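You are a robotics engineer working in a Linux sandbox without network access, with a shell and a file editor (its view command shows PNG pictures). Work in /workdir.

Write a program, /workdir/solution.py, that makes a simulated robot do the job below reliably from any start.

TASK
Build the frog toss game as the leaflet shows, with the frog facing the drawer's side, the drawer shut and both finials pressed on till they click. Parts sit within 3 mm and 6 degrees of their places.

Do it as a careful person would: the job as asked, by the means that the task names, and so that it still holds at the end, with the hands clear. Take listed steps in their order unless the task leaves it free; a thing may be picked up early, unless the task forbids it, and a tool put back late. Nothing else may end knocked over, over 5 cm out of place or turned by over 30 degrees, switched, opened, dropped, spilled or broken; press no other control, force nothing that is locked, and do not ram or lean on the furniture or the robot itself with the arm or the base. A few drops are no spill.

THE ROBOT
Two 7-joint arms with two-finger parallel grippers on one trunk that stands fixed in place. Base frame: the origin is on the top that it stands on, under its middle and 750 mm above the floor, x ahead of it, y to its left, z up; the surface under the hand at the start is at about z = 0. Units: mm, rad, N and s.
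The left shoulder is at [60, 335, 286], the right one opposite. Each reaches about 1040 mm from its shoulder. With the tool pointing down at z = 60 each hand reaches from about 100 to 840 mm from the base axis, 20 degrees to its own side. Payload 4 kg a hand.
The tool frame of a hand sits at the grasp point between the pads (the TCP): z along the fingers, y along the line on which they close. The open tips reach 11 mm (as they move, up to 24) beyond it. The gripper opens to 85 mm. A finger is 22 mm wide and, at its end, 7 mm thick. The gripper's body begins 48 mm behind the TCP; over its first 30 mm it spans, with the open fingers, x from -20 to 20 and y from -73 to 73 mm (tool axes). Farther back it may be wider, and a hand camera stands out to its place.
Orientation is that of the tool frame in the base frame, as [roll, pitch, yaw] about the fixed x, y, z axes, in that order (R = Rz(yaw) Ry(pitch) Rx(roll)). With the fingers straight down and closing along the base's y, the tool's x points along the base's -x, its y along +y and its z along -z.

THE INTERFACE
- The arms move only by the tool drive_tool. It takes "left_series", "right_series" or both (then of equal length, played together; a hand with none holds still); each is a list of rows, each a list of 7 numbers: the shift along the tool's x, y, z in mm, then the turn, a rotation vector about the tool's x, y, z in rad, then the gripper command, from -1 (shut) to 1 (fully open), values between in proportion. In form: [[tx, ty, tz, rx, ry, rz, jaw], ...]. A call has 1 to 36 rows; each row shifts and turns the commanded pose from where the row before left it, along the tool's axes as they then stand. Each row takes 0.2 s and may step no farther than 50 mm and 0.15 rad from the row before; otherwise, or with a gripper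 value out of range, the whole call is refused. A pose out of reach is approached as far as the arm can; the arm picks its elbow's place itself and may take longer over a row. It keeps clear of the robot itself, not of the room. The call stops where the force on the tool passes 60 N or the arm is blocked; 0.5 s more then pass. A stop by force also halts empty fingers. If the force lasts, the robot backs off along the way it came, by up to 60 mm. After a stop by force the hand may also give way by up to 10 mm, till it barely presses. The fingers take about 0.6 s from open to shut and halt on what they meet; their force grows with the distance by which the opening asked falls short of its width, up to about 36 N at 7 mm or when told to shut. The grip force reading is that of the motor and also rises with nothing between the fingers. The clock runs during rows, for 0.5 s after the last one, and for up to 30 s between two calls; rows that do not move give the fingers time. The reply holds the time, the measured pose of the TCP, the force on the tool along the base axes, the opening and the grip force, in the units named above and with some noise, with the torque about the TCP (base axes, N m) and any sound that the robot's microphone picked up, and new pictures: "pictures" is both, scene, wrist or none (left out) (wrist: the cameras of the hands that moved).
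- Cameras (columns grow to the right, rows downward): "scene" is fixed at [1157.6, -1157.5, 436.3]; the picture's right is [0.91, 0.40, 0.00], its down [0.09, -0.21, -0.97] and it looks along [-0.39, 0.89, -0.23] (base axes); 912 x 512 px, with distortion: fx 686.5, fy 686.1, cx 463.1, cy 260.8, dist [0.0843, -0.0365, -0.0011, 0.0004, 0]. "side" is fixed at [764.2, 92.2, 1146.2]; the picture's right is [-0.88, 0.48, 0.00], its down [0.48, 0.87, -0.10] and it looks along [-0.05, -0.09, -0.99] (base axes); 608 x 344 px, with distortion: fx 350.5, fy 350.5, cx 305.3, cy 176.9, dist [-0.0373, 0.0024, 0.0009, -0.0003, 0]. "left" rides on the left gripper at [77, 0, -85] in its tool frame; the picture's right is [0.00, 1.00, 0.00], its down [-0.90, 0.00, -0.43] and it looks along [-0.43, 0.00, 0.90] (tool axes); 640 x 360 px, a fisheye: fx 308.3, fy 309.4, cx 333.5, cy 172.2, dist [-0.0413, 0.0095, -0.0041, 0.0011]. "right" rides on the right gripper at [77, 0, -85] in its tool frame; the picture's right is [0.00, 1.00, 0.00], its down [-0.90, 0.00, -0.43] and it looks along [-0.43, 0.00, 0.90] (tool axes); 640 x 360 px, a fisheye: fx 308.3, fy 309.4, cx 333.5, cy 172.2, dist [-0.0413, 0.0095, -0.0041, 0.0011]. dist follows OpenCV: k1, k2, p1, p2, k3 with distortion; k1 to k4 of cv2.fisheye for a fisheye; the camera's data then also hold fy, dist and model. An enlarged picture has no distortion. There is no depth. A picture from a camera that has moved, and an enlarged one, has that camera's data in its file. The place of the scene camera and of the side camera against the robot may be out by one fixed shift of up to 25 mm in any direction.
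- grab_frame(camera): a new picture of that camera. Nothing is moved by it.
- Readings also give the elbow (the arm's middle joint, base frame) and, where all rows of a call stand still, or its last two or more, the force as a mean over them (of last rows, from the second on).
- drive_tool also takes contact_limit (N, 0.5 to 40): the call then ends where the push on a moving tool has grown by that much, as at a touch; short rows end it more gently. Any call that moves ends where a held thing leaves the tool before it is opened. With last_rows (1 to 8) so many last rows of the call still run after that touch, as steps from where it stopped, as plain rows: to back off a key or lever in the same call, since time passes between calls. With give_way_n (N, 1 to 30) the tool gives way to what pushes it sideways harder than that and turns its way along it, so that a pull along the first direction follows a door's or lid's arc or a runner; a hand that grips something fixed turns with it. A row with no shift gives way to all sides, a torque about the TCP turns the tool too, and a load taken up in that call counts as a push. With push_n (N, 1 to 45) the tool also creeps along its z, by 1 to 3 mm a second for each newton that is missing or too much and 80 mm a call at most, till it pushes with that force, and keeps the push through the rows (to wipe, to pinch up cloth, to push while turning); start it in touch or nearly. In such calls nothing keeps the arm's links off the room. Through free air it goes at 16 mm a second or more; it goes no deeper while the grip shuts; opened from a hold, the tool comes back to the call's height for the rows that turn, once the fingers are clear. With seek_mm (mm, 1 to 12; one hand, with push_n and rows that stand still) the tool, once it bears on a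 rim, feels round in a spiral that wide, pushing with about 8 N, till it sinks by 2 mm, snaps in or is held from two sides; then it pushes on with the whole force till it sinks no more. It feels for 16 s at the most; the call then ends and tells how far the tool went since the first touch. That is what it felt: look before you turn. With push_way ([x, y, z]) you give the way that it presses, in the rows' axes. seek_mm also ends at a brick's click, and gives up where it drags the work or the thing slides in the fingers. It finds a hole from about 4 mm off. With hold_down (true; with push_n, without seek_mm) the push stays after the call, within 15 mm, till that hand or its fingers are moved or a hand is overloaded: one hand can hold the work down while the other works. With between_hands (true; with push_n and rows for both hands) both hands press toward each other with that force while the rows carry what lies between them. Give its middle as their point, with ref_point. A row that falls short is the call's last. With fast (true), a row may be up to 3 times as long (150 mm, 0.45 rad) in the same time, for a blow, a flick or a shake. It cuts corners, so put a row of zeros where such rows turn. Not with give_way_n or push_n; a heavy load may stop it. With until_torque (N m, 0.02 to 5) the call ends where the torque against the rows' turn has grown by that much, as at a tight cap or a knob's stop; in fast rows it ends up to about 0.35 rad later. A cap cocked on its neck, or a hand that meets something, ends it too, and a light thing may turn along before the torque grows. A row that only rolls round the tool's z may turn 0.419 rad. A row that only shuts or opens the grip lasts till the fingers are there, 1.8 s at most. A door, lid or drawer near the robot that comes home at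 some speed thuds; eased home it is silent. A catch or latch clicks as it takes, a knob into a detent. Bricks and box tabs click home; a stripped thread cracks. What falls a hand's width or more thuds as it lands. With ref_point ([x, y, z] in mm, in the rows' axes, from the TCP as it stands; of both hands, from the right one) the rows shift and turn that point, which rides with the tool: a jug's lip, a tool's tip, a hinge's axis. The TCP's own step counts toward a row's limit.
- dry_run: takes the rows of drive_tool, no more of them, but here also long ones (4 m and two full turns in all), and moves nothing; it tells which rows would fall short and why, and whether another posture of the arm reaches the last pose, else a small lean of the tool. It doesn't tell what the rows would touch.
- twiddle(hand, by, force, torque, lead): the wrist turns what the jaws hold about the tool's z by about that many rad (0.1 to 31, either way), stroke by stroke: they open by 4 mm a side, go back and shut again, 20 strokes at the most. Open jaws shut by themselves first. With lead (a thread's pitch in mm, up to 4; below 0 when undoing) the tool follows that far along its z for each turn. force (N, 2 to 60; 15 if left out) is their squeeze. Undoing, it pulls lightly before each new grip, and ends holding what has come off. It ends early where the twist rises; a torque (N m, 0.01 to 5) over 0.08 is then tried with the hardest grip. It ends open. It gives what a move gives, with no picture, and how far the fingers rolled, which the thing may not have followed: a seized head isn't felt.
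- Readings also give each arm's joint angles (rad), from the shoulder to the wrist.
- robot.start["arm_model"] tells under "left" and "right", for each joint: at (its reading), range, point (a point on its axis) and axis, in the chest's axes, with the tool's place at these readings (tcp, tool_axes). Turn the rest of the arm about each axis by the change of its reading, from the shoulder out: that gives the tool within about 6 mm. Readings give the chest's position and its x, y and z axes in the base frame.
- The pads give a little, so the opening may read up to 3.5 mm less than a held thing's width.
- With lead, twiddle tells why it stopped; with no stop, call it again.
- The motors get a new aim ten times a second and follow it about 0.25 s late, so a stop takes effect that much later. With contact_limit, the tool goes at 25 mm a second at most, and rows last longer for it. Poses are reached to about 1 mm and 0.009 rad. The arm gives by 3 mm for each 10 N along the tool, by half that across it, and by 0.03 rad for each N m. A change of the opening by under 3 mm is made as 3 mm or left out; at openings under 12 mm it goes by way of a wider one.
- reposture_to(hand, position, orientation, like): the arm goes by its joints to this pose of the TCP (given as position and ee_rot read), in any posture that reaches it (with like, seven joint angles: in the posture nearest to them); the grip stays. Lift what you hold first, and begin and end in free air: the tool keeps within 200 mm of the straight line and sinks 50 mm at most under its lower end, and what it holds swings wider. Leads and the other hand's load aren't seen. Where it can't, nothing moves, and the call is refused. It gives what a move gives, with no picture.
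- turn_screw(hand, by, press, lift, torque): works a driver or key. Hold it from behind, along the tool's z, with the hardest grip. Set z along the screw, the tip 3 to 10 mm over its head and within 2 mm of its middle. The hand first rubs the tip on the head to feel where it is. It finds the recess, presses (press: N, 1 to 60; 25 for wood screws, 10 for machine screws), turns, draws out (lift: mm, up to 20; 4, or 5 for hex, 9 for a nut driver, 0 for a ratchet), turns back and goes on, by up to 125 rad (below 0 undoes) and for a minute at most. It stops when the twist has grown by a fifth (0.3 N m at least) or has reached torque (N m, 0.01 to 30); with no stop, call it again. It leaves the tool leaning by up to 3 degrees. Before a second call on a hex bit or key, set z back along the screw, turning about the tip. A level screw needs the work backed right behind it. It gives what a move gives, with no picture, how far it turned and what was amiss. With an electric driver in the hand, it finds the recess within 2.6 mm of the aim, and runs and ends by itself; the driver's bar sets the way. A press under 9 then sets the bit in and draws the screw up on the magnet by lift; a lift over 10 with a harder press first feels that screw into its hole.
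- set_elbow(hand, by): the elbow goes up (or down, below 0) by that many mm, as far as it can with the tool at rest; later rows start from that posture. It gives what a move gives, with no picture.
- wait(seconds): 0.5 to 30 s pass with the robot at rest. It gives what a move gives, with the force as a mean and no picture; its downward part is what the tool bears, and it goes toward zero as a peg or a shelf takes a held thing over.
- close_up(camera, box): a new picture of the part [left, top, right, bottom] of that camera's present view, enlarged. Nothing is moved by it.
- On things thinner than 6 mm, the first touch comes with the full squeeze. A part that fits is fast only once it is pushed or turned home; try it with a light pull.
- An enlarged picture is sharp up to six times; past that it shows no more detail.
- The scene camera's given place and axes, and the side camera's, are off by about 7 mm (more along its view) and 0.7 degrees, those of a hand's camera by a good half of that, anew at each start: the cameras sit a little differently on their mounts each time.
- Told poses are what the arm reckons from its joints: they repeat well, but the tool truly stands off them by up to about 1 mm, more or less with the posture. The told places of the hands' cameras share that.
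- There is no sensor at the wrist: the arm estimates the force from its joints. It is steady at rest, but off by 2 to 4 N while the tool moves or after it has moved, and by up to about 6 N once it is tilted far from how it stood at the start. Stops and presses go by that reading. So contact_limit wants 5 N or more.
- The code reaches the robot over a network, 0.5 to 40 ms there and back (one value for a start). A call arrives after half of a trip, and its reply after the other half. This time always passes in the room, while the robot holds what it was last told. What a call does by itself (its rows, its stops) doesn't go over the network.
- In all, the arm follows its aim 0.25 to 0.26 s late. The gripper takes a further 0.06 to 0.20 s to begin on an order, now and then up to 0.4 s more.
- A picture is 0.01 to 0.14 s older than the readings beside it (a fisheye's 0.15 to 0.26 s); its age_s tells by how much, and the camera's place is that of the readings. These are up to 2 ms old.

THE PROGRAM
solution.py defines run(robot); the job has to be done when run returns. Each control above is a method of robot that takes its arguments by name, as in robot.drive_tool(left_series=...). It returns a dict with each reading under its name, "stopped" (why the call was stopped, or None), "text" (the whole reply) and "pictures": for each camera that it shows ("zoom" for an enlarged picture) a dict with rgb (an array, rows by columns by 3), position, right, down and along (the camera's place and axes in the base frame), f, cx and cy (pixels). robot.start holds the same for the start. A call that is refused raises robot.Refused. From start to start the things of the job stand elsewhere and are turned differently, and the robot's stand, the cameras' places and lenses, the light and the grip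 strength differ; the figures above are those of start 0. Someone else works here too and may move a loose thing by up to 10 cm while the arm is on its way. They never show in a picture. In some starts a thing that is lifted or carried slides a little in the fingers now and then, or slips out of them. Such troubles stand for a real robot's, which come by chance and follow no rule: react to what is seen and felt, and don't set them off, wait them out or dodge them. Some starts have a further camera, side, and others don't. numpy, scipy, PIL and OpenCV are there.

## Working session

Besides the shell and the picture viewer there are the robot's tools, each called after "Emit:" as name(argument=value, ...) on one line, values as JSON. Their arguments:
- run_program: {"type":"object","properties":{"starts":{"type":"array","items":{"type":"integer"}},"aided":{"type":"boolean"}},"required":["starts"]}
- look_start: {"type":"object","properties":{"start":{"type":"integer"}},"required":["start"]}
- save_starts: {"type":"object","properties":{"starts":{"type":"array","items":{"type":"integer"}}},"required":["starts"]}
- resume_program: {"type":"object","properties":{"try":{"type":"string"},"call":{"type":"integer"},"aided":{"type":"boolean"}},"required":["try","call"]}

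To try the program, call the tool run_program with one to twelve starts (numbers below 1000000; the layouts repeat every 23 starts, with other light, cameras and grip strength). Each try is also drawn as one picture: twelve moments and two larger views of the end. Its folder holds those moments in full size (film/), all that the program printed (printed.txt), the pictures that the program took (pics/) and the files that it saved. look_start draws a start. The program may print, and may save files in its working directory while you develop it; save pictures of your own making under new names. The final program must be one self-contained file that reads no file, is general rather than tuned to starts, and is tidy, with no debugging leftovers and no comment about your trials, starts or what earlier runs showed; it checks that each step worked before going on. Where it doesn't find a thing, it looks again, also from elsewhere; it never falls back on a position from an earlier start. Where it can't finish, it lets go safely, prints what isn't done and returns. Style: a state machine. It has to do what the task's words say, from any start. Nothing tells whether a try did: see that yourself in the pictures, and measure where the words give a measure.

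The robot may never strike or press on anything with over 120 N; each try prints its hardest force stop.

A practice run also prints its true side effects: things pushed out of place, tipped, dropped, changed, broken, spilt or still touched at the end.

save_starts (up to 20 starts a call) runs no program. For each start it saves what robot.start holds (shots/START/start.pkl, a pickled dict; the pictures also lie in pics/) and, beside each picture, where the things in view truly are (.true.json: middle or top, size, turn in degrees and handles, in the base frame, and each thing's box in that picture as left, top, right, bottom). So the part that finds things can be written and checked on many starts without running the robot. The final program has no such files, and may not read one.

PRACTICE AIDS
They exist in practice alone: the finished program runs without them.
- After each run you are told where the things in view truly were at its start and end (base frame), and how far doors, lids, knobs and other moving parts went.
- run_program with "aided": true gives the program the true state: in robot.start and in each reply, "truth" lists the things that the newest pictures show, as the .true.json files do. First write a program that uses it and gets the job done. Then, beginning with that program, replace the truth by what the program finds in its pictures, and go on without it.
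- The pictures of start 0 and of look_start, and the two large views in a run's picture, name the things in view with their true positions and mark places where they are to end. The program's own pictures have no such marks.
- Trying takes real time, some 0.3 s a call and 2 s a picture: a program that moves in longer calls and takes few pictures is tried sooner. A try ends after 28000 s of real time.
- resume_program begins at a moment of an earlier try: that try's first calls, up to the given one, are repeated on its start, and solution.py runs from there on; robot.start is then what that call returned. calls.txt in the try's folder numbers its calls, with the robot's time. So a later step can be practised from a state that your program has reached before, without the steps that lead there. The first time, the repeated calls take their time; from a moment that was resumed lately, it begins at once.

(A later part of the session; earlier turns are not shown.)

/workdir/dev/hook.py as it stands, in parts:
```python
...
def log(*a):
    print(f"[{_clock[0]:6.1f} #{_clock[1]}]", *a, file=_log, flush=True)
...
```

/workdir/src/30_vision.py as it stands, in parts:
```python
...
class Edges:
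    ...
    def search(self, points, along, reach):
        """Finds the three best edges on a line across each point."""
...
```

```bash
cd /workdir && cat src/35_finding.py
```

```text
# --------------------------------------------------------------------------------------
# Finding things: the large ones in views from above, the small ones as lumps of their colour
# --------------------------------------------------------------------------------------

CELL = 6.0
CHART = np.stack(np.meshgrid(np.arange(-60, 1000, CELL), np.arange(-780, 780, CELL), indexing="ij"), -1)
GOOD_FIT = 0.72


class Backdrop:
    """What one view shows of the known bodies, worked out on a coarse grid of its pixels."""

    def __init__(self, view, bodies):
        self.view, self.T = view, view.T
        self.stride = 4 if view.lens.model == "fisheye" else 6
        pixels = np.stack(np.meshgrid(*[np.arange(0.0, n + self.stride, self.stride) for n in view.lens.size]), -1)
        rays = view.lens.rays(pixels).reshape(-1, 3) @ self.T[:3, :3].T
        depth, _, colour, _ = cast(self.T[:3, 3], rays, bodies + view.robot_parts)
        depth, self.colour = depth.reshape(pixels.shape[:2]), colour.reshape(pixels.shape[:2])
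        self.depth = np.minimum(ndimage.maximum_filter(depth, 2) + 1, ndimage.minimum_filter(depth, 3) + 15)

    def evidence(self, points, colour, lenient=False):
        """For each point: whether the view shows it, how well it matches the colour (if lenient, it or
        what is right beside it), and whether what lies behind it might look the same."""
        local = apply(inv(self.T), points)
        pixels = self.view.lens.project(local)
        seen = self.view.lens.inside(pixels)
        pixels = np.where(seen[:, None], pixels, 0)
        cell, pixel = tuple(np.rint(pixels / self.stride).astype(int).T[::-1]), np.rint(pixels).astype(int)
        seen &= np.linalg.norm(local, axis=1) < self.depth[cell]
        doubtful = ndimage.binary_dilation(CONFUSABLE[colour][self.colour], np.ones((3, 3)))[cell]
        match = matches(self.view.smooth, colour)
        if lenient:
            match = cv2.dilate(match, np.ones((2 * self.stride - 5,) * 2, np.uint8))
        return seen, match[pixel[:, 1], pixel[:, 0]], doubtful


def top_view(backdrops, colour, z, unseen=0.0):
    """A chart of how well the level z matches the colour, as a mean over the views."""
    points = np.c_[CHART.reshape(-1, 2), np.full(CHART[..., 0].size, z)]
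    total, count = 0.3 * unseen, 0.3
    for backdrop in backdrops:
        seen, match, _ = backdrop.evidence(points, colour)
        total, count = total + seen * ramp(match, 0.4, 0.9), count + seen
    return (total / count).reshape(CHART.shape[:2]).astype(np.float32)


def chart_places(layers, count, turns=range(0, 360, 4)):
    """The best poses of a pattern. A layer is a chart and rectangles (x, y, weight), the later over the earlier."""
    reach = int(max(np.abs(corners(x, y, 0)).max() for _, patches in layers for x, y, _ in patches) * 1.42 / CELL) + 1
    offsets = np.stack(np.meshgrid(*[np.arange(-reach, reach + 1) * CELL] * 2, indexing="ij"), -1)
    scores = np.zeros((len(turns),) + CHART.shape[:2], np.float32)
    for k, degrees in enumerate(turns):
        local = offsets @ turn(EZ, degrees)[:2, :2]
        for chart, patches in layers:
            kernel, free = np.zeros(local.shape[:2], np.float32), True
            for x, y, weight in patches[::-1]:
                low, high = corners(x, y, 0)[[0, -1], :2]
                inside = ((local >= low) & (local <= high)).all(-1) & free
                kernel[inside], free = weight / max(inside.sum(), 1), free & ~inside
            scores[k] += cv2.filter2D(chart, -1, kernel, borderType=cv2.BORDER_CONSTANT)
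    places = []
    for _ in range(count):
        k, i, j = np.unravel_index(scores.argmax(), scores.shape)
        places.append(shift(*CHART[i, j]) @ turn(EZ, turns[k]))
        alike = np.abs((np.array(turns) - turns[k] + 180) % 360 - 180) < 25
        scores[alike, max(i - 7, 0):i + 8, max(j - 7, 0):j + 8] = -9
    return places


def loose(T, pivot, spread_mm, spread_degrees):
    """A chain for the pose T that may shift along the outer frame's axes and turn about the pivot."""
    return [Joint(shift(*pivot), spread_mm, spread_degrees), moved(T, -np.asarray(pivot))]


def settle(views, name, guesses, spreads, others, reaches, **options):
    """The best fit of a shape from several first guesses: its body, and the share of its edges found."""
    results = []
    for T in guesses:
        body = Body(SHAPES[name], T, name)
        chain = loose(T, body.middle, *spreads)
        share = fit(views, [(body, chain)], chain[:1], others, reaches, **options)[0]
        results.append((body, share))
    return max(results, key=lambda result: result[1])


FLAT = ((10, 10, 0.2), (0.02, 0.02, 3))


def find_cabinet(views):
    """The cabinet. Matching it in all the views also tells how the cameras sit on their mounts."""
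    blue = top_view([Backdrop(view, []) for view in views], BLUE, DECK)
    T = chart_places([(blue, [(150, 115, -1), (130, 95, 1)])], 1, range(0, 180, 3))[0]
    mounts = list({view.arm.mount for view in views})
    for _ in range(2):
        joint = Joint(T, *FLAT)
        fit(views, [(Body(SHAPES["cabinet"], T), [joint])], [joint] + mounts, [], (10, 7, 5, 3))
        cabinet, share = settle(views, "cabinet", [joint.T @ flip for flip in HALF_TURN], FLAT, [], (3, 2))
        T = cabinet.T
    return cabinet, share


def find_table(green):
    """The table's top: the rectangle round the largest green region of a chart."""
    labels, _ = ndimage.label(ndimage.binary_opening(green > 0.3, iterations=2))
    region = labels == np.bincount(labels[labels > 0]).argmax()
    (x, y), (length, width), degrees = cv2.minAreaRect(CHART[region].astype(np.float32))
    return Body(Shape([box(length / 2, width / 2, (-20, 0), GREEN)], 1e3), shift(x, y) @ turn(EZ, degrees), "table")


def within(table, points, margin):
    """Whether points lie over the table, at least this far from its edge."""
    return (np.abs((points[..., :2] - table.T[:2, 3]) @ table.T[:2, :2]) < table.shape.high[:2] - margin).all(-1)


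def bare_table(backdrops, table):
    """A chart that is low where something covers the table."""
    return np.where(within(table, CHART, 6), ramp(top_view(backdrops, GREEN, 0, 0.15), 0, 0.4), np.float32(0.7))


def find_leaflet(views, backdrops, green, others):
    white = top_view(backdrops, WHITE, 0)
    places = chart_places([(green, [(240, (-30, 80), 1), (210, (0, 150), -1)]), (white, [(240, (-30, 80), -1), (210, (0, 150), 1.5)])], 3)
    return settle(views, "leaflet", places, FLAT, others, (20, 14, 8, 4), outline_only=True)


def find_drawer(views, backdrops, others):
    red, wood = top_view(backdrops, RED, 35), top_view(backdrops, WOOD, 12) + top_view(backdrops, WHITE, 12) / 2
    places = chart_places([(red, [(130, (-30, 30), -0.7), (105, (-12, 4), 1.5)]),
                           (np.minimum(wood, 0.7), [(130, (-40, 180), -1), (100, (0, 150), 1)])], 2)
    return settle(views, "drawer", [moved(T, 6 * EZ) for T in places], ((10, 10, 4), (0.5, 0.5, 3)), others, (12, 7, 3))


def find_tray(views, backdrops, name, green, others):
    """A tray, by its outline and its holders."""
    shape = SHAPES[name]
    x, y = zip(shape.solids[0].low[:2], shape.solids[0].high[:2])
    rim = [np.add(ends, (-24, 24)) for ends in (x, y)]
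    holders = [(*zip(s.low[:2], s.high[:2]), 0.1) for s in shape.solids if s.colour == WOOD and s.radius > 14][:6]
    layers = [(top_view(backdrops, BROWN, TRAY, 0.4), [(*rim, -1), (x, y, 1)]), (green, [(*rim, 0.7), (x, y, -1.5)]),
              (top_view(backdrops, WOOD, 20), holders)]
    places = chart_places(layers, 4, range(0, 360, 3))
    return settle(views, name, places, FLAT, others, (10, 6, 3), most=120)


def coloured_space(backdrops, points, colour, bodies, trust):
    """For points in space: how well the views agree that something of this colour is there (0 to 1).
    A match in front of something that looks alike counts only by the share trust."""
    alive, support, objection = np.arange(len(points)), np.zeros(len(points)), np.zeros(len(points))
    for backdrop in backdrops:
        seen, match, doubtful = backdrop.evidence(points[alive], colour, trust > 0)
        weight = seen * (1.0 if backdrop.view.lens.model == "fisheye" else 3.0)
        support[alive] += weight * np.where(doubtful, trust * match, ramp(match, 0.3, 1))
        objection[alive] += weight * ramp(match, 0.45, 0.1)
        alive = alive[objection[alive] < 2.5]
    alive = alive[gaps(spheres_at(points[alive]), bodies, 2, table=False) > 0.5]
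    score = np.zeros(len(points))
    score[alive] = support[alive] / (support[alive] + 3 * objection[alive] + 0.6)
    return score


def lattice(low, high, spacing):
    return np.stack(np.meshgrid(*[np.arange(a, b, spacing) for a, b in zip(low, high)], indexing="ij"), -1)


class Lump:
    """Something of one colour whose kind and pose aren't known yet."""

    def __init__(self, points, colour):
        self.points, self.colour, self.views, self.sights = points, colour, [], []
        self.middle = (points.min(0) + points.max(0)) / 2
        self.size = np.linalg.norm(np.ptp(points, axis=0)) + 6
        low, high = points.min(0) - 4, points.max(0) + 4
        self.body = Body(Shape([box(*zip(low * [1, 1, 0], high), UNKNOWN)], 1e3), np.eye(4), "lump")


def find_lumps(backdrops, colour, bodies, table, low, high, spacing=4.0):
    """Lumps of a colour over the table within a box, the largest first."""
    points = lattice(low, high, spacing)
    over = within(table, points, -10)
    filled = np.zeros(over.shape, bool)
    filled[over] = coloured_space(backdrops, points[over], colour, bodies, 0.0) > 0.6
    labels, _ = ndimage.label(ndimage.binary_dilation(filled), np.ones((3, 3, 3)))
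    groups = [points[where][filled[where] & (labels[where] == k + 1)] for k, where in enumerate(ndimage.find_objects(labels))]
    groups.sort(key=len, reverse=True)
    return [Lump(group, colour) for group in groups if len(group) * spacing ** 3 > 900]


def even_turns(count):
    """Rotations spread evenly over all there are."""
    s = np.arange(count) + 0.5
    r, q, a, b = np.sqrt(s / count), np.sqrt(1 - s / count), 2 * np.pi * s / 2 ** 0.5, 2 * np.pi * s / 1.533751168755
    return Rotation.from_quat(np.c_[r * np.sin(a), r * np.cos(a), q * np.sin(b), q * np.cos(b)]).as_matrix()


def scattered(points, count, apart_by=0.0):
    """Some of the points, each as far as can be from those before it."""
    chosen, distance = [0], np.linalg.norm(points - points[0], axis=1)
    while len(chosen) < count and distance.max() > apart_by:
        chosen.append(distance.argmax())
        distance = np.minimum(distance, np.linalg.norm(points - points[chosen[-1]], axis=1))
    return points[chosen]


@functools.lru_cache(maxsize=None)
def skin(name):
    """Points on the part's surface where it has its main colour."""
    shape = SHAPES[name]
    painted = Shape([s for s in shape.solids if s.colour == KINDS[name][0]], 2.0).marks
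    return scattered(painted[shape.clearance(painted) > -0.3], 60)


def misfit(name, A, B):
    """How far two poses of a part are apart (mm, degrees), given that some turns don't change it."""
    middle = shift(*SHAPES[name].middle)
    return min((apart(A @ middle, B @ S @ middle) for S in KINDS[name][2]), key=lambda d: d[1])


def lookalikes(name, T):
    """The poses in which a part has much the same outline as in this one."""
    if "post" in name:
        flip = shift(z=SHAPES[name].solids[0].high[2]) @ turn(EX, 180)
        return [T @ F @ turn(EZ, a) for F in (np.eye(4), flip) for a in (0, 90, 180, 270)]
    return [T]


class Hull:
    """The space round a lump that its colour may fill, as far as the views can tell."""

    def __init__(self, lump, views, bodies):
        self.spacing = max(1.6, lump.size / 70)
        self.low = np.maximum(lump.points.min(0) - 22, (-1e4, -1e4, -3))
        points = lattice(self.low, lump.points.max(0) + 22, self.spacing)
        backdrops = [Backdrop(view, bodies) for view in views]
        score = coloured_space(backdrops, points.reshape(-1, 3), lump.colour, bodies, 0.35)
        self.filled = score.reshape(points.shape[:3]) > 0.45
        self.filled |= ndimage.binary_closing(self.filled, iterations=2)
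        distance = ndimage.distance_transform_edt(~self.filled) * self.spacing
        self.distance = ndimage.gaussian_filter(distance, 0.8)
        self.slope = np.stack(np.gradient(self.distance, self.spacing), -1)
        self.seeds = scattered(np.vstack([lump.points.mean(0), lump.points]), 12, 17)

    def poses(self, name, count):
        """The poses in which the part fits in best."""
        points = skin(name)
        centre, turns = points.mean(0), even_turns(max(900 // len(KINDS[name][2]), 80))
        R, p = np.tile(turns, (len(self.seeds), 1, 1)), np.repeat(self.seeds, len(turns), axis=0)
        for keep in (1e5, 1e5, 2500, 2500, 1200, 600, 600, 400, 400, 400, 400, 400):
            arms = (points - centre) @ R.transpose(0, 2, 1)
            exact = (arms + p[:, None] - self.low) / self.spacing
            cell = np.clip(np.rint(exact), 0, np.array(self.filled.shape) - 1).astype(int)
            index = tuple(np.moveaxis(cell, -1, 0))
            slope = self.slope[index]
            out = np.maximum(self.distance[index] + (slope * (exact - cell)).sum(-1) * self.spacing, 0)
            best = np.argsort((out ** 2).mean(1))[:int(keep)]
            R, p, out, J = R[best], p[best], out[best], np.concatenate([slope[best], np.cross(arms[best], slope[best])], -1)
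            damping = np.diag([0.5] * 3 + [0.5 * SHAPES[name].radius ** 2] * 3)
            step = np.linalg.solve(J.transpose(0, 2, 1) @ J + damping, -J.transpose(0, 2, 1) @ out[..., None])[..., 0]
            R, p = Rotation.from_rotvec(step[:, 3:]).as_matrix() @ R, p + step[:, :3]
        costs, looks = np.sqrt((out ** 2).mean(1)), []
        for k in np.flatnonzero(costs < min(1.5 * costs[0] + 0.5, 2.5)):
            look = (points - centre) @ R[k].T + p[k]
            if all(SHAPES[name].clearance(apply(inv(other), look)).max() > 0.16 * SHAPES[name].radius for other in looks):
                looks += lookalikes(name, pose(R[k], p[k] - R[k] @ centre))
            if len(looks) >= count:
                break
        return looks


def recognise(views, name, guesses, bodies):
    """The best fit of a part among several poses that are right to within a few mm."""
    trials = [settle(views, name, [T], (4, 15), bodies, (3.5, 2), most=90) for T in guesses]
    trials.sort(key=lambda trial: -trial[1])
    body, share = settle(views, name, [body.T for body, _ in trials[:3]], (3, 10), bodies, (2, 1.2, 1))
    outside = apply(body.T, skin(name)[skin(name)[:, 2] >= 0])
    return body, share * np.mean(gaps(spheres_at(outside), bodies, 1) > -2.5)
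```

```bash
cd /workdir && cat dev/hook.py dev/dv.py dev/p1.py dev/build.sh dev/lg.sh dev/resume.sh; head -c 2500 alltruth.txt
```

```text
# ---- development only ----
import time as _time, pickle as _pickle
np.set_printoptions(precision=2, suppress=True, linewidth=170)
_log = open("log.txt", "w")
_clock = [0.0, 0]
def log(*a):
    print(f"[{_clock[0]:6.1f} #{_clock[1]}]", *a, file=_log, flush=True)
class Spy:
    def __init__(self, robot):
        self._r = robot; self.start = robot.start; self.Refused = robot.Refused; self.truth = {}; self.n = 0
    def __getattr__(self, name):
        f = getattr(self._r, name)
        def call(**k):
            r = f(**k); _clock[1] += 1
            _clock[0] = r.get("clock", _clock[0])
            if r.get("stopped"): log("STOP", name, r["stopped"])
            extra = [l for l in r["text"].split("\n") if not l.startswith(("left_", "right_", "chest", "clock")) and "joints allow" not in l and l.strip()]
            if extra and name not in ("close_up", "grab_frame", "dry_run") and not r.get("stopped"): log("TEXT", name, " | ".join(extra)[:300])
            elif extra and r.get("stopped") and len(extra) > 1: log("TEXT", name, " | ".join(extra[1:])[:300])
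            return r
        return call
def show(T): return f'{T[:3,3]} head {heading(T):.1f} tilt {angle(T[:3,2],EZ):.1f}'
def off(j): o=j.offset; return np.r_[o[:3],np.degrees(o[3:])]
import os as _os
_os.makedirs('snaps',exist_ok=True); _os.makedirs('states',exist_ok=True)
def snap(tag,views,bodies,others):
    ims=[]
    for view in views:
        im=view.rgb[...,::-1].copy()
        for k,b in enumerate(bodies):
            e=Edges(view,b,[b.T],list(bodies)+list(others),1.0,most=300)
            if e.count:
                for p in view.project(apply(b.T,e.marks)): cv2.circle(im,(int(round(p[0]*4)),int(round(p[1]*4))),5,(255,0,255) if k==0 else (0,255,255),-1,cv2.LINE_AA,2)
        ims.append(cv2.resize(im,(int(im.shape[1]*520/im.shape[0]),520),interpolation=cv2.INTER_AREA))
    if ims: cv2.imwrite(f'snaps/{_clock[1]:04d}_{tag}.jpg',np.hstack(ims))
class _P(_pickle.Pickler):
    def persistent_id(self,o):
        if isinstance(o,Spy): return ('robot',)
        if isinstance(o,Shape):
            for n,s in SHAPES.items():
                if s is o: return ('shape',n)
        if isinstance(o,type) and o.__name__ in ('Builder','Scene','Arm','Body','Shape','Solid','Step','Plan','Joint','Lens','Lump','View'): return ('class',o.__name__)
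def checkpoint(b,state):
    if state.__name__ in ('choose','carry','put_down','push_finial','recover','line_up','finish','inspect','grasp'):
        with open(f'states/{_clock[1]:04d}_{state.__name__}.pkl','wb') as f: _P(f).dump((b,state.__name__,list(_clock)))
def restore(robot,path):
    class U(_pickle.Unpickler):
        def persistent_load(self,p): return robot if p[0]=='robot' else SHAPES[p[1]] if p[0]=='shape' else globals()[p[1]]
    b,name,c=U(open(path,'rb')).load(); _clock[:]=c
    return b,name
import sys,glob,json,os,time,pickle,re
sys.path.insert(0,'/workdir/dev')
import numpy as np, cv2
np.set_printoptions(precision=2,suppress=True,linewidth=170)
def log(*a): print('   LOG',*a)
for _f in sorted(glob.glob('/workdir/src/*.py')):
    exec(compile(open(_f).read(),_f,'exec'),globals())
from sheet import sheet
def load(f):
    f=f.replace('.png','').replace('.json','')
    c=json.load(open(f+'.json'))
    for k in ('position','right','down','along','dist'):
        if k in c: c[k]=np.array(c[k],float)
    c['rgb']=cv2.imread(f+'.png')[...,::-1].copy(); c['name']=f
    return c
def last(): return sorted(glob.glob('/workdir/runs/*'))[-1]
def run_dir(n): return glob.glob(f'/workdir/runs/{n:03d}_*')[0]
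def draw(view,bodies,others=(),scale=1,col=(255,0,255),crop=None,size=None):
    im=view.rgb[...,::-1].copy(); o=np.zeros(2); 
    if crop is not None:
        uv=view.project(np.vstack([b.vertices for b in bodies])); lo=uv.min(0); hi=uv.max(0); c=(lo+hi)/2; r=(hi-lo).max()/2*crop
        o=c-r; scale=size/(2*r)
        im=cv2.warpAffine(im,np.array([[scale,0,-o[0]*scale],[0,scale,-o[1]*scale]]),(size,size))
    elif scale!=1: im=cv2.warpAffine(im,np.array([[scale,0,0],[0,scale,0.]]),(int(im.shape[1]*scale),int(im.shape[0]*scale)))
    for b in bodies:
        e=Edges(view,b,[b.T],list(bodies)+list(others),1.0,most=900)
        if not e.count: continue
        for p in (view.project(apply(b.T,e.marks))-o)*scale: cv2.circle(im,(int(round(p[0]*4)),int(round(p[1]*4))),4,col,-1,cv2.LINE_AA,2)
    return im
def hand_views(run,nums,mount,wobble=(0.5,0.08)):
    """views of zoom pictures of one hand; pictures from the same place share a wobble joint"""
    vs=[];js=[];prev=None
    for n in nums:
        fs=glob.glob(f'{run_dir(run)}/pics/{n:03d}_*.png')
        if not fs: continue
        c=load(fs[0]); T=told_pose(c)
        if prev is None or apart(prev,T)[0]>5: js.append(Joint(np.eye(4),*wobble))
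        prev=T; v=View(c,[T,js[-1],mount]); v.name=n; vs.append(v)
    return vs,js
def fit_dims(views,targets,joints,dims,free,others=(),reaches=(3,2,1,1),prior=2.0,**opt):
    """targets: (builder(dims)->Shape, chain)"""
    d0=dict(dims)
    for reach in reaches:
      for tol in (0.6*reach,0.3*reach):
        bodies=[Body(b(dims),chain_pose(ch)[0]) for b,ch in targets]
        es=[];owner=[]
        for v in views:
            for k,(b,ch) in enumerate(targets):
                e=Edges(v,bodies[k],ch,bodies+list(others),reach,**opt)
                if e.count: es.append(e); owner.append(k)
        dV=[[(b({**dims,f:dims[f]+0.01}).vertices-bodies[k].shape.vertices)/0.01 for f in free] for k,(b,ch) in enumerate(targets)]
        tot=np.zeros(len(free))
        dM=[]
        for e,k in zip(es,owner):
            s=bodies[k].shape; en=s.ends[e.index]; sh=s.share[e.index]
            dM.append(np.array([d[en[:,0]]*(1-sh)+d[en[:,1]]*sh for d in dV[k]]).reshape(len(free),e.count,3))
        for it in range(3):
            J,off=normal_equations(es,joints,tol)
            D=[]
            for e,m in zip(es,dM):
                pts,ac,o,w=e.measure(tol); R=chain_pose(e.chain)[0][:3,:3]
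                sc=np.sqrt(w)/(np.hypot(0.5*tol+0.1,0.7*e.pixel)*np.sqrt(1+e.count/60))
                D.append(((m@R.T)*ac).sum(-1).T*sc[:,None])
            D=np.vstack(D+[np.zeros((6*len(joints),len(free)))])
            A=np.block([[J,D],[np.zeros((len(free),J.shape[1])),np.eye(len(free))/prior]])
            r=np.r_[off,[(dims[f]-d0[f])/prior for f in free]]
            H=A.T@A; st=np.linalg.solve(H,-A.T@r)
            for k,j in enumerate(joints): j.adjust(st[6*k:6*k+6])
            sd=st[6*len(joints):]
            for f,x in zip(free,sd): dims[f]+=x
            for e,m in zip(es,dM): e.marks=e.marks+np.tensordot(sd,m,1)
    sig=np.sqrt(np.diag(np.linalg.inv(H)))[6*len(joints):]
    print(' '.join(f'{f}={dims[f]:.2f}({s:.2f})' for f,s in zip(free,sig)))
    w=np.concatenate([e.measure(0.3)[3] for e in es]); o=np.concatenate([e.measure(0.3)[2] for e in es])
    print('found',w.mean().round(2),'rms',np.sqrt((w*o*o).sum()/w.sum()).round(3))
    return [Body(b(dims),chain_pose(ch)[0]) for b,ch in targets]
def show(T): return f'{T[:3,3]} rot {np.degrees(rotvec(T))} head {heading(T):.2f} tilt {angle(T[:3,2],EZ):.2f}'
def off(j): o=j.offset; return np.r_[o[:3],np.degrees(o[3:])]
def shots(run):
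    d=pickle.load(open(run+'/shots.pkl','rb'))
    for s in d['shots']: s[4]['rgb']=cv2.imdecode(s[4]['rgb'],1)
    return d
RUNS={int(r.split('start')[1]):r for r in sorted(glob.glob('/workdir/runs/016_*')+glob.glob('/workdir/runs/017_*'))}
RUNS=dict(sorted(RUNS.items()))
class FakeArm(Arm):
    def __init__(s,name,camera):
        s.name=name; s.side=1 if name=='left' else -1; s.camera=camera; s.mount=Joint(np.eye(4),4.0,0.5); s.load=None; s.width=85
def make_views(d,use_tcp=False):
    arms={n:FakeArm(n,c) for n,c in d['camera'].items()}; vs=[]
    for tag,n,T,w,p in d['shots']:
        a=arms[n]; a.width=w; a.T=T; v=a.view(p); v.tag=tag
        if use_tcp: v.chain[0]=T
        vs.append(v)
    return arms,vs
def truth_pose(t,dx=0,dy=0,z=0,dyaw=0): return shift(*t['centre'][:2],z)@turn(EZ,t['yaw']+dyaw)@shift(dx,dy)

KIND={'frog game cabinet':'cabinet','token drawer':'drawer','brass frog':'frog','paddle wheel':'wheel','brass bridge':'bridge'}
def true_bodies(truth,loose=True):
    B=[]; first=True
    for t in truth:
        k=KIND.get(t['name'],t['name']); S=SHAPES[k]
        if t['tilt']>2 and k!='wheel': continue
        R=turn(EZ,t['yaw']+180*(k=='side fence'))@turn(EX,15 if k=='wheel' else 0)
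        T=shift(*t['centre'])@R@shift(*-S.middle)
        if k=='cabinet': T[2,3]=0
        if loose or k not in('frog','bridge','finial','short post'): B.append(Body(S,T,k))
        if k=='wheel': B.append(Body(SHAPES['brass tray'],truth_pose(t),'brass tray'))
        if k=='tall post' and first: first=False; B.append(Body(SHAPES['wood tray'],truth_pose(t,dyaw=-90),'wood tray'))
    return B
def calibrated(r):
    d=shots(r); arms,vs=make_views(d); B=true_bodies(d['truth']); sv=[v for v in vs if v.tag in('survey',) or v.tag.startswith('cab')]
    ms=[a.mount for a in arms.values()]; c=B[0]; C=Joint(c.T,(8,8,.3),(.02,.02,3))
    fit(sv,[(c,[C])],[C]+ms,B,reaches=(10,6,3)); fit(sv,[(c,[C])],[C]+ms+[v.wobble for v in sv],B,reaches=(2,))
    return d,arms,vs,B

def world(st,verbose=False):
    d=shots(RUNS[st]); arms,vs=make_views(d); sv=[v for v in vs if v.tag=='survey']
    c,s=find_cabinet(sv); S=[s]
    bd=[Backdrop(v,[c]) for v in sv]; tb=find_table(top_view(bd,GREEN,0)); B=[tb,c]
    dr,s=find_drawer(sv,bd,B); B.append(dr); S.append(s)
    bd=[Backdrop(v,B[1:]) for v in sv]; g=bare_table(bd,tb)
    for n in('brass tray','wood tray'):
        t,s=find_tray(sv,bd,n,g,B); B.append(t); S.append(s)
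    bd=[Backdrop(v,B[1:]) for v in sv]; l,s=find_leaflet(sv,bd,bare_table(bd,tb),B); B.insert(3,l); S.append(s)
    H=[Body(SHAPES[k],t.T@T,k) for t in B[-2:] for k,T in HOLDERS[t.name] if k not in SMALL_PARTS]
    js=[Joint(b.T,*FLAT) for b in (c,B[-2],B[-1])]
    tg=[(c,[js[0]]),(B[-2],[js[1]]),(B[-1],[js[2]])]+[(h,[js[2],inv(js[2].T)@h.T]) for h in H[1:]]
    S+=fit(sv+[v for v in vs if v.tag.startswith('cab')],tg,js+[a.mount for a in arms.values()]+[v.wobble for v in sv],B+H,(3,2),most=100)
    for h in H:
        b,s=settle(sv,h.name,[h.T],(1.5,2),[x for x in B+H if x is not h],(3,2)); h.T=b.T; S.append(s)
    if verbose: print(st,np.array(S))
    return d,arms,vs,sv,B+H
def cached_world(st):
    f=f'/workdir/view/w{st}.pkl'
    if not os.path.exists(f):
        d,arms,vs,sv,B=world(st,True); pickle.dump(([(b.name,b.T,b.shape.high) for b in B],{n:a.mount.T for n,a in arms.items()}),open(f,'wb'))
    L,M=pickle.load(open(f,'rb')); d=shots(RUNS[st]); arms,vs=make_views(d)
    for n in M: arms[n].mount.T=M[n]
    B=[Body(SHAPES[n] if n!='table' else Shape([box(h[0],h[1],(-20,0),GREEN)],1e3),T,n) for n,T,h in L]
    return d,arms,vs,[v for v in vs if v.tag=='survey'],B
from dv import *
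for st in map(int,sys.argv[1:]):
    d,arms,vs,sv,B=cached_world(st); B+=[Body(SHAPES[n],T,n) for n,T in pickle.load(open(f'/workdir/view/p{st}.pkl','rb'))]
    arms=list(arms.values()); table,cab=B[:2]; t0=time.time()
    P=cabinet_places(cab,table,B[2:]); t1=time.time()
    for k,(T,way) in enumerate(P):
        r=cabinet_plan(arms,cab,T,B[2:])
        if r: break
    print('==',st,cab.T[:2,3],round(heading(cab.T)),'->',T[:2,3],round(heading(T)),[b.name for b in way],k,r[0].arm.name,len(r[1]),r[1][0][2,3],f'{t1-t0:.1f} {time.time()-t1:.1f}')
    for b in way: b.T=moved(b.T,np.r_[free_spots(table,B[1:],b.middle,3)[0][:2]-b.middle[:2],0])
    cab.T=T; loose_=[b for b in B if b.name in KINDS]
    for s in leaflet_steps():
      for rep in range(4):
        t0=time.time(); parts=[b for b in loose_ if b.name==s.name]
        if not parts: break
        way=cab.T[:3,:3]@s.way; goal=cab.T@s.place
        if s.name=='drawer': goal=moved(goal,-60*way)
        import io,contextlib; buf=io.StringIO()
        with contextlib.redirect_stdout(buf):
            p=best_plan(arms,parts,[(goal@S,0) for S in KINDS[s.name][2]],B[1:],-way*(min(s.depth,100)+10),True)
            if not p: p=best_plan(arms,parts[:1],rest_targets(arms,parts[0],free_spots(table,B[1:],parts[0].middle,3),[goal@S for S in KINDS[s.name][2][::1+3*(s.name=='finial')]]),B[1:],30*EZ,False)
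        if not p or not p.final or time.time()-t0>3 or angle(p.part.T[:3,2],EZ)>20: print(f'  {s.name} t{angle((p.part if p else parts[0]).T[:3,2],EZ):.0f}',p and p.final,buf.getvalue().strip().split('\n')[-1][11:].replace('array','').replace('np.int64',''),f'{time.time()-t0:.1f}s')
        if not p: break
        p.part.T=cab.T@s.place if p.final else p.target
        p.part.rests.append(p.target[2,:3])
        if p.final: loose_.remove(p.part); break
#!/bin/bash
# build.sh [extra dev files]: src + hooks -> solution.py
cd /workdir; cat src/*.py "$@" > solution.py; python3 -m py_compile solution.py
#!/bin/bash
# lg.sh RUNPREFIX FROMCALL TOCALL [extra exclude regex]
f=$(ls -d /workdir/runs/$1*|head -1)/log.txt
awk -v a=$2 -v b=$3 '{match($0,/#[0-9]+/); n=substr($0,RSTART+1,RLENGTH-1)+0; if(n>=a&&n<=b) print}' $f | grep -Ev "resettle|\] zoom|STATE (choose|grasp|lift|check_grip|insert|release|line_up|carry|approach|plan_step)${4:+|$4}" | sed -E 's/ +/ /g; s/\[ /[/g; s/ \]/]/g; s/np.int64//g; s/array//g' | cut -c1-${W:-220}
#!/bin/bash
# resume.sh STATEFILE [extra]: build a solution.py that goes on from a saved state
cd /workdir; f=$(realpath $1); shift
cat > /tmp/resume_tail.py <<E2


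def run(robot):
    robot = Spy(robot)
    b, name = restore(robot, "$f")
    b.survey, first = getattr(b, name), b.survey
    def once():
        s = b.survey; del b.survey
        return getattr(b, name)
    b.survey = once
    b.run()
E2
dev/build.sh dev/hook.py /tmp/resume_tail.py "$@"
== 0 ['scene', 'right', 'left', 'side'] [420.0, 185.0, 327.7] [431.0, -161.5, 295.8] [-0.1, -0.1, 285.7] [ 1157.6 -1157.5   436.3]
   back board [610.0, 455.0, 61.0] [221.0, 6.0, 106.0] 180.0 0 [8.0, 114.0] 
   brass bridge [686.0, -226.0, 31.0] [51.0, 12.0, 46.0] 155.0 0 [8.0, 55.0] 
   brass bridge [728.0, -381.0, 27.0] [51.0, 12.0, 46.0] -81.0 11 [0.0, 55.0] 
   brass frog [683.0, -173.0, 40.0] [46.0, 58.0, 58.0] 88.0 0 [11.0, 70.0] 
   finial [597.0, -396.0, 12.0] [24.0, 24.0, 24.0] -4.0 82 [-2.0, 25.0] 
   finial [611.0, -301.0, 20.0] [24.0, 24.0, 24.0] 88.0 0 [8.0, 32.0] 
   frog game cabinet [558.0, 54.0, 48.0] [260.0, 190.0, 96.0] 105.0 0 [0.0, 96.0] 
   front rail [610.0, 413.0, 23.0] [221.0, 6.0, 30.0] 180.0 0 [8.0, 38.0] 
   paddle wheel [613.0, -221.0, 30.0] [52.0, 32.0, 32.0] 88.0 15 [11.0, 50.0] 
   short post [510.0, 260.0, 40.0] [22.0, 22.0, 60.0] 90.0 0 [10.0, 70.0] 
   short post [515.0, 301.0, 38.0] [22.0, 22.0, 60.0] 5.0 0 [8.0, 68.0] 
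   side fence [645.0, 329.0, 58.0] [151.0, 6.0, 100.0] 180.0 0 [8.0, 108.0] 
   side fence [645.0, 371.0, 58.0] [151.0, 6.0, 100.0] 180.0 0 [8.0, 108.0] 
   tall post [635.0, 260.0, 77.0] [22.0, 22.0, 133.0] 90.0 0 [10.0, 143.0] 
   tall post [700.0, 260.0, 77.0] [22.0, 22.0, 133.0] 90.0 0 [10.0, 143.0] 
   token drawer [502.0, -247.0, 30.0] [210.0, 183.0, 44.0] 88.0 0 [8.0, 52.0] 
== 1 ['scene', 'right', 'left', 'side'] [352.0, 133.6, 373.5] [377.9, -262.6, 376.2] [-0.1, -0.0, 285.8] [1116.7 -703.9  407.4]
   back board [577.0, 404.0, 61.0] [221.0, 6.0, 106.0] 175.0 0 [8.0, 114.0] 
   brass bridge [587.0, -375.0, 31.0] [51.0, 12.0, 46.0] -30.0 0 [8.0, 55.0] 
   brass bridge [688.0, -274.0, 23.0] [51.0, 12.0, 46.0] 98.0 0 [0.0, 47.0] 
   brass frog [633.0, -225.0, 40.0] [46.0, 58.0, 58.0] 90.0 0 [11.0, 70.0] 
   finial [665.0, -335.0, 20.0] [24.0, 24.0, 24.0] 41.0 0 [8.0, 32.0] 
   finial [677.0, -446.0, 12.0] [24.0, 24.0, 24.0] -18.0 0 [0.0, 24.0] 
   frog game cabinet [457.0, -11.0, 48.0] [260.0, 190.0, 96.0] 148.0 0 [0.0, 96.0] 
   front rail [573.0, 363.0, 23.0] [221.0, 6.0, 30.0] 175.0 0 [8.0, 38.0] 
   paddle wheel [564.0, -275.0, 30.0] [52.0, 32.0, 32.0] 90.0 15 [11.0, 50.0] 
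   short post [427.0, 305.0, 38.0] [22.0, 22.0, 60.0] 135.0 0 [8.0, 68.0] 
   short post [560.0, 119.0, 11.0] [22.0, 22.0, 60.0] 52.0 90 [0.0, 22.0] 
   side fence [601.0, 276.0, 58.0] [151.0, 6.0, 100.0] 175.0 0 [8.0, 108.0] 
   side fence [604.0, 318.0, 58.0] [151.0, 6.0, 100.0] 175.0 0 [8.0, 108.0] 
   tall post [584.0, 208
```

View /workdir/runs/022_start3/film.png

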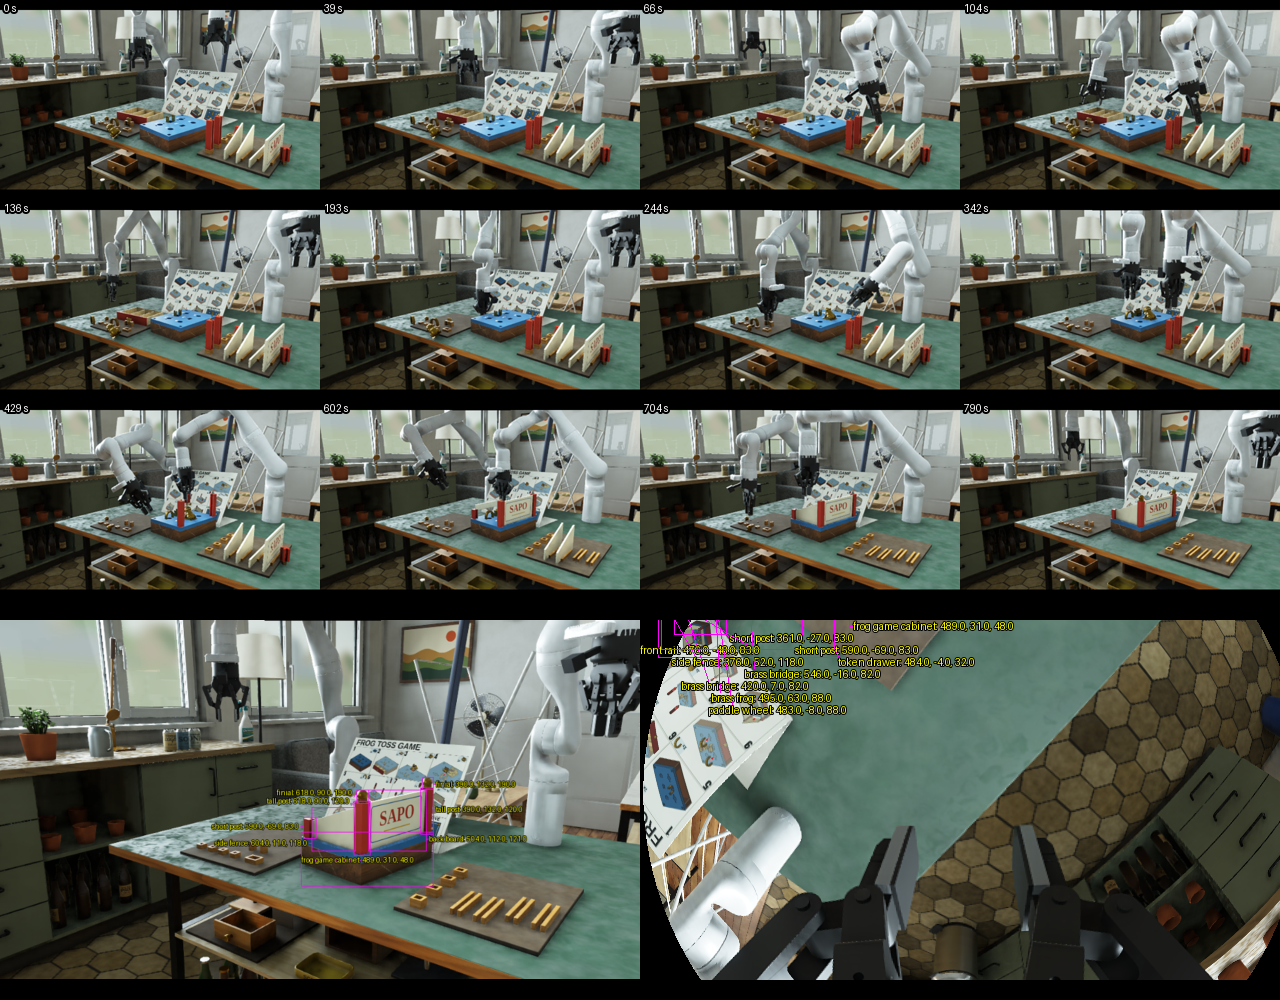

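```bash
cd /workdir && ls runs/022_start3/snaps | tail -22; ls runs/022_start3/; ls view | head -80
```

```text
0468_grip.jpg
0473_grip.jpg
0478_check.jpg
0481_standoff.jpg
0486_grip.jpg
0494_grip.jpg
0497_grip.jpg
0502_grip.jpg
0507_check.jpg
0510_standoff.jpg
0515_grip.jpg
0523_grip.jpg
0526_grip.jpg
0530_grip.jpg
0536_check.jpg
0545_check.jpg
0548_standoff.jpg
0553_grip.jpg
0559_grip.jpg
0562_grip.jpg
0566_grip.jpg
0572_check.jpg
calls.txt
film
film.png
log.txt
pics
printed.txt
snaps
solution.py
states
a.png
b.png
c.png
colours.pkl
p1.pkl
p15.pkl
p17.pkl
p18.pkl
p19.pkl
p20.pkl
p3.pkl
p6.pkl
p8.pkl
p9.pkl
w1.pkl
w15.pkl
w17.pkl
w18.pkl
w19.pkl
w20.pkl
w3.pkl
w6.pkl
w8.pkl
w9.pkl
```

```bash
cd /workdir && python3 -c "
import cv2,numpy as np
a=cv2.imread('runs/022_start3/snaps/0507_check.jpg'); b=cv2.imread('runs/022_start3/snaps/0478_check.jpg')
w=max(a.shape[1],b.shape[1]); f=lambda x: np.pad(x,((0,0),(0,w-x.shape[1]),(0,0)))
cv2.imwrite('view/a.png',np.vstack([f(a),f(b)]))"; cat runs/022_start3/printed.txt | head -30
```

```text
The game is built.
```

View /workdir/view/a.png

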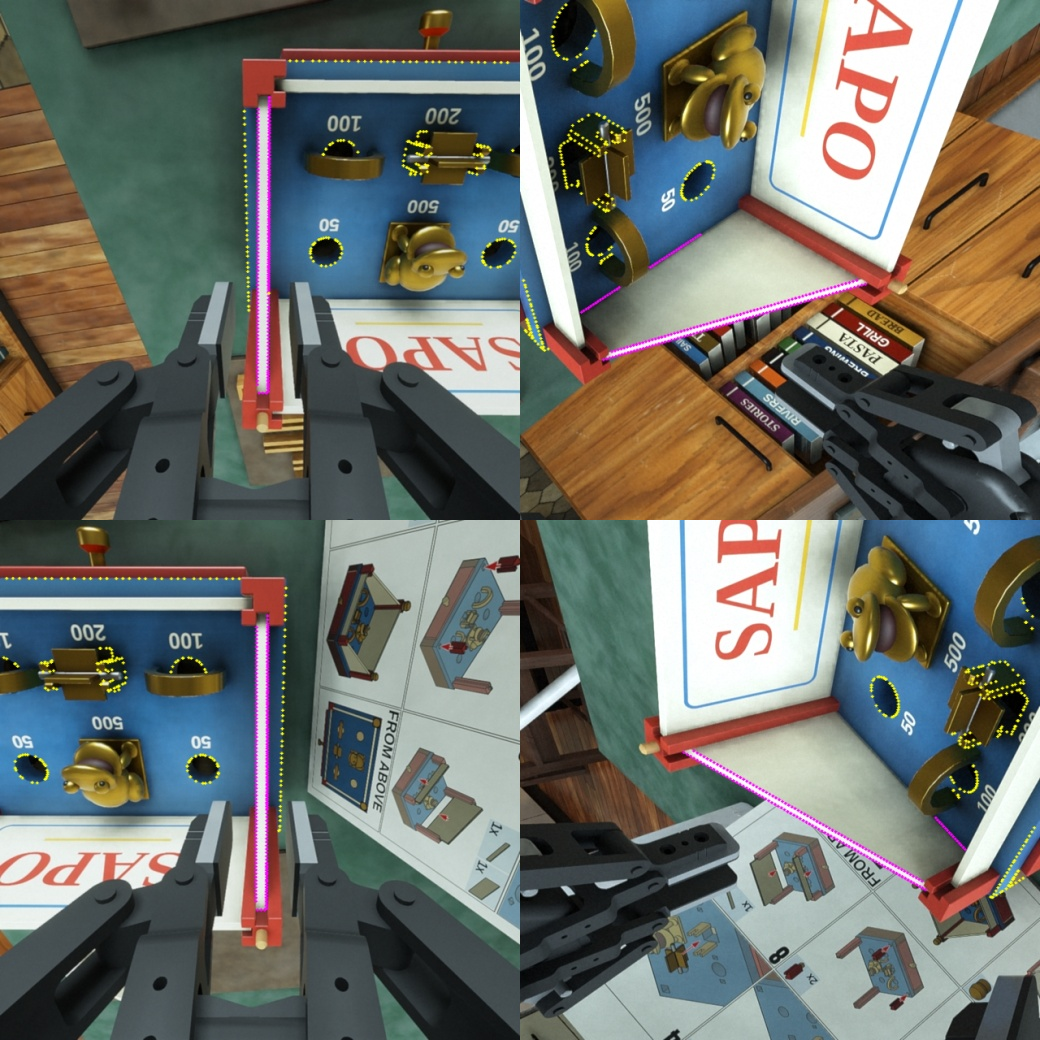

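```bash
cd /workdir && grep "resettle left" runs/022_start4/log.txt | sed -E 's/ +/ /g; s/\[ /[/g' | cut -c1-150 | head -24; python3 - <<'E'
import re,glob,numpy as np
np.set_printoptions(precision=2,suppress=True,linewidth=170)
Q=[]
for f in glob.glob('/workdir/runs/02[0-2]*/log.txt'):
    for l in open(f):
        m=re.search(r'resettle (\w+).*q \[(.*?)\] elbow \[(.*?)\]',l)
        if m: Q.append([m[1]=='left',*map(float,m[2].split()),*map(float,m[3].split()),'start4' in f])
Q=np.array(Q); q=Q[Q[:,-1]==0]
print(len(q)); print(np.percentile(q[:,1:8],[0,2,10,50,90,98,100],axis=0))
E
```

```text
[2.0 #1] resettle left [-0.5 -0.1 -0.5] 0.25 q [-0.35 0.14 -0.51 1.46 0.07 1.56 2.55] elbow [-8. -32. 4.]
[29.5 #9] resettle left [0.15 -0.36 0.42] 0.25 q [0.46 0.43 0.49 1.58 -0.31 1.18 -0.09] elbow [-16. -116. 2.]
[32.3 #12] resettle left [0.41 0.3 0.74] 0.1 q [0.85 0.47 0.21 1.31 -0.1 1.36 0.2 ] elbow [-52. -53. 5.]
[35.7 #15] resettle left [-0.5 0.2 -0.1] 0.41 q [0.01 0.27 0.52 1.47 -0.14 1.44 1.21] elbow [33. -93. 4.]
[51.6 #25] resettle left [-0.11 -0.32 0.35] 0.15 q [0.07 0.21 0.48 1.91 -0.14 1.04 1.37] elbow [29. -101. 7.]
[54.6 #28] resettle left [0.67 0.19 -0.08] 0.15 q [0.6 0.43 0.22 2. 0.34 0.81 1.43] elbow [-46. -89. 8.]
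[59.5 #31] resettle left [0.61 0.39 0.2 ] 0.19 q [-0.38 0.47 0.6 2.15 -0.61 0.91 1.5 ] elbow [113. -107. 0.]
[62.8 #36] resettle left [0.54 -0.65 0.17] 0.24 q [-0.03 0.55 0.65 1.7 -0.38 1.03 1.1 ] elbow [71. -137. -5.]
[65.8 #39] resettle left [-0.02 0.41 1.02] 0.36 q [-0.31 0.27 0.85 2.35 -0.83 0.72 0.91] elbow [125. -81. 2.]
[68.0 #43] resettle left [-0.09 -0.76 0.17] 0.18 q [-0.28 0.73 0.69 1.64 -0.61 1.14 0.88] elbow [115. -132. -14.]
[82.0 #59] resettle left [-0.13 0.82 0.16] 0.23 q [0.41 -0.21 0.62 2.21 0.14 1.08 -0.37] elbow [3. -18. 2.]
[85.2 #63] resettle left [0.18 0.19 0.09] 0.13 q [0.76 0.19 0.23 2.3 0.13 0.83 0.21] elbow [-54. -74. 9.]
[87.5 #67] resettle left [-0.06 -0.24 0.37] 0.14 q [0.55 0.04 0.42 2.24 -0.02 0.86 0.09] elbow [-19. -80. 8.]
[90.2 #73] resettle left [0.54 0.57 0.13] 0.12 q [0.61 -0.41 0.52 2.37 0.12 1.04 0.71] elbow [3. 45. -8.]
[93.1 #78] resettle left [-0.42 0.09 -0.44] 0.17 q [1.5 -0.49 1.65 2.2 0.46 1.02 1.84] elbow [-22. 93. -35.]
[102.6 #83] resettle left [0.18 0.34 0.65] 0.29 q [3.06 -1.11 1.79 1.33 1.06 1.49 -1.12] elbow [98. 107. -112.]
[118.7 #93] resettle left [0.2 2.36 0.2 ] 0.5 q [3.06 -1.28 1.55 1.22 1.3 1.69 -1.12] elbow [110. 110. -163.]
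[121.2 #109] resettle left [-0.15 -2. -0.57] 0.3 q [3.01 -1.06 1.57 0.92 1.14 1.87 -1.02] elbow [88. 87. -104.]
[128.0 #196] resettle left [0.08 0.36 0.15] 0.32 q [3. -1. 1.31 1.85 1.1 1.66 -0.44] elbow [220. 65. -168.]
[132.9 #204] resettle left [-0.26 1.69 -0.38] 0.45 q [3.06 -1.22 1.64 1.23 1.22 1.62 -1.09] elbow [103. 109. -141.]
[148.2 #214] resettle left [0.29 2.71 0.18] 0.66 q [3.06 -1.21 1.67 1.2 1.2 1.6 -1.09] elbow [98. 108. -134.]
[150.7 #230] resettle left [0.62 -2.08 0.44] 0.48 q [3.04 -1.06 1.62 0.85 1.13 1.88 -0.98] elbow [78. 82. -92.]
[157.9 #331] resettle left [0.21 -0.61 -0.37] 0.32 q [2.95 -1.03 1.27 2.01 1.24 1.5 -0.85] elbow [235. 65. -181.]
[160.5 #368] resettle left [0.16 -0.49 -0.3 ] 0.26 q [2.95 -1.03 1.27 2.01 1.24 1.5 -0.85] elbow [235. 65. -181.]
437
[[-0.85 -0.45 -1.28  0.42 -1.58  0.23 -1.84]
 [-0.44  0.12 -0.29  0.55 -1.05  0.5  -1.16]
 [-0.08  0.27  0.01  0.74 -0.76  0.76 -0.22]
 [ 0.48  0.65  0.56  1.47 -0.33  1.2   1.14]
 [ 0.94  0.99  0.87  1.96 -0.01  1.61  1.82]
 [ 1.32  1.19  1.15  2.18  0.24  1.83  2.62]
 [ 2.12  1.4   1.54  2.41  0.93  1.96  3.04]]
```

```bash
cd /workdir && python3 - <<'E'
import re
cur=None
for l in open('alltruth.txt'):
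    if l.startswith('=='): print(); print(l.split()[1],end=': '); continue
    m=re.match(r'\s+(.*?) \[(.*?)\] \[(.*?)\] (\S+) (\S+) \[(.*?)\]',l)
    n=m[1]; c=[float(x) for x in m[2].split(',')]; t=float(m[5]); z=[float(x) for x in m[6].split(',')]
    if 'cabinet' in n: print(f'CAB({c[0]:.0f},{c[1]:.0f},{float(m[4]):.0f})',end=' ')
    elif t>3 and 'wheel' not in n: print(f'{n.split()[-1]}:t{t:.0f}z{z[0]:.0f}',end=' ')
E
```

```text
0: bridge:t11z0 finial:t82z-2 CAB(558,54,105) 
1: CAB(457,-11,148) post:t90z0 
2: bridge:t11z0 CAB(461,22,10) 
3: bridge:t11z0 frog:t35z-7 CAB(597,57,-14) 
4: bridge:t11z0 bridge:t11z0 CAB(553,59,177) 
5: frog:t24z-8 CAB(562,-90,-13) 
6: bridge:t77z6 frog:t35z-7 finial:t143z-7 CAB(554,12,16) 
7: frog:t5z6 finial:t85z-4 CAB(539,14,-22) 
8: frog:t24z-11 finial:t143z-5 finial:t180z0 CAB(606,-8,-26) 
9: bridge:t92z7 bridge:t11z0 frog:t35z-7 finial:t23z-3 CAB(599,52,-13) 
10: frog:t6z7 CAB(460,-47,-165) 
11: bridge:t11z0 bridge:t11z0 CAB(536,-17,86) 
12: bridge:t11z0 frog:t24z-8 finial:t85z-4 CAB(422,62,2) post:t90z8 
13: bridge:t11z0 CAB(443,41,-169) 
14: CAB(597,-8,79) 
15: bridge:t11z0 bridge:t11z0 CAB(431,-54,15) 
16: bridge:t11z0 frog:t24z-3 CAB(429,-40,79) 
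17: bridge:t11z0 frog:t35z-7 CAB(496,56,-163) post:t90z8 
18: bridge:t90z8 bridge:t96z-2 frog:t6z6 CAB(565,12,8) 
19: bridge:t11z0 bridge:t11z0 frog:t137z-30 finial:t83z-6 CAB(579,13,-96) 
20: bridge:t11z0 frog:t76z-8 CAB(485,51,167) post:t90z0 
21: bridge:t54z5 bridge:t11z-1 frog:t41z-7 finial:t85z-4 CAB(474,4,-179) 
22: bridge:t11z0 bridge:t11z0 finial:t83z-6 CAB(597,-45,83) 
```

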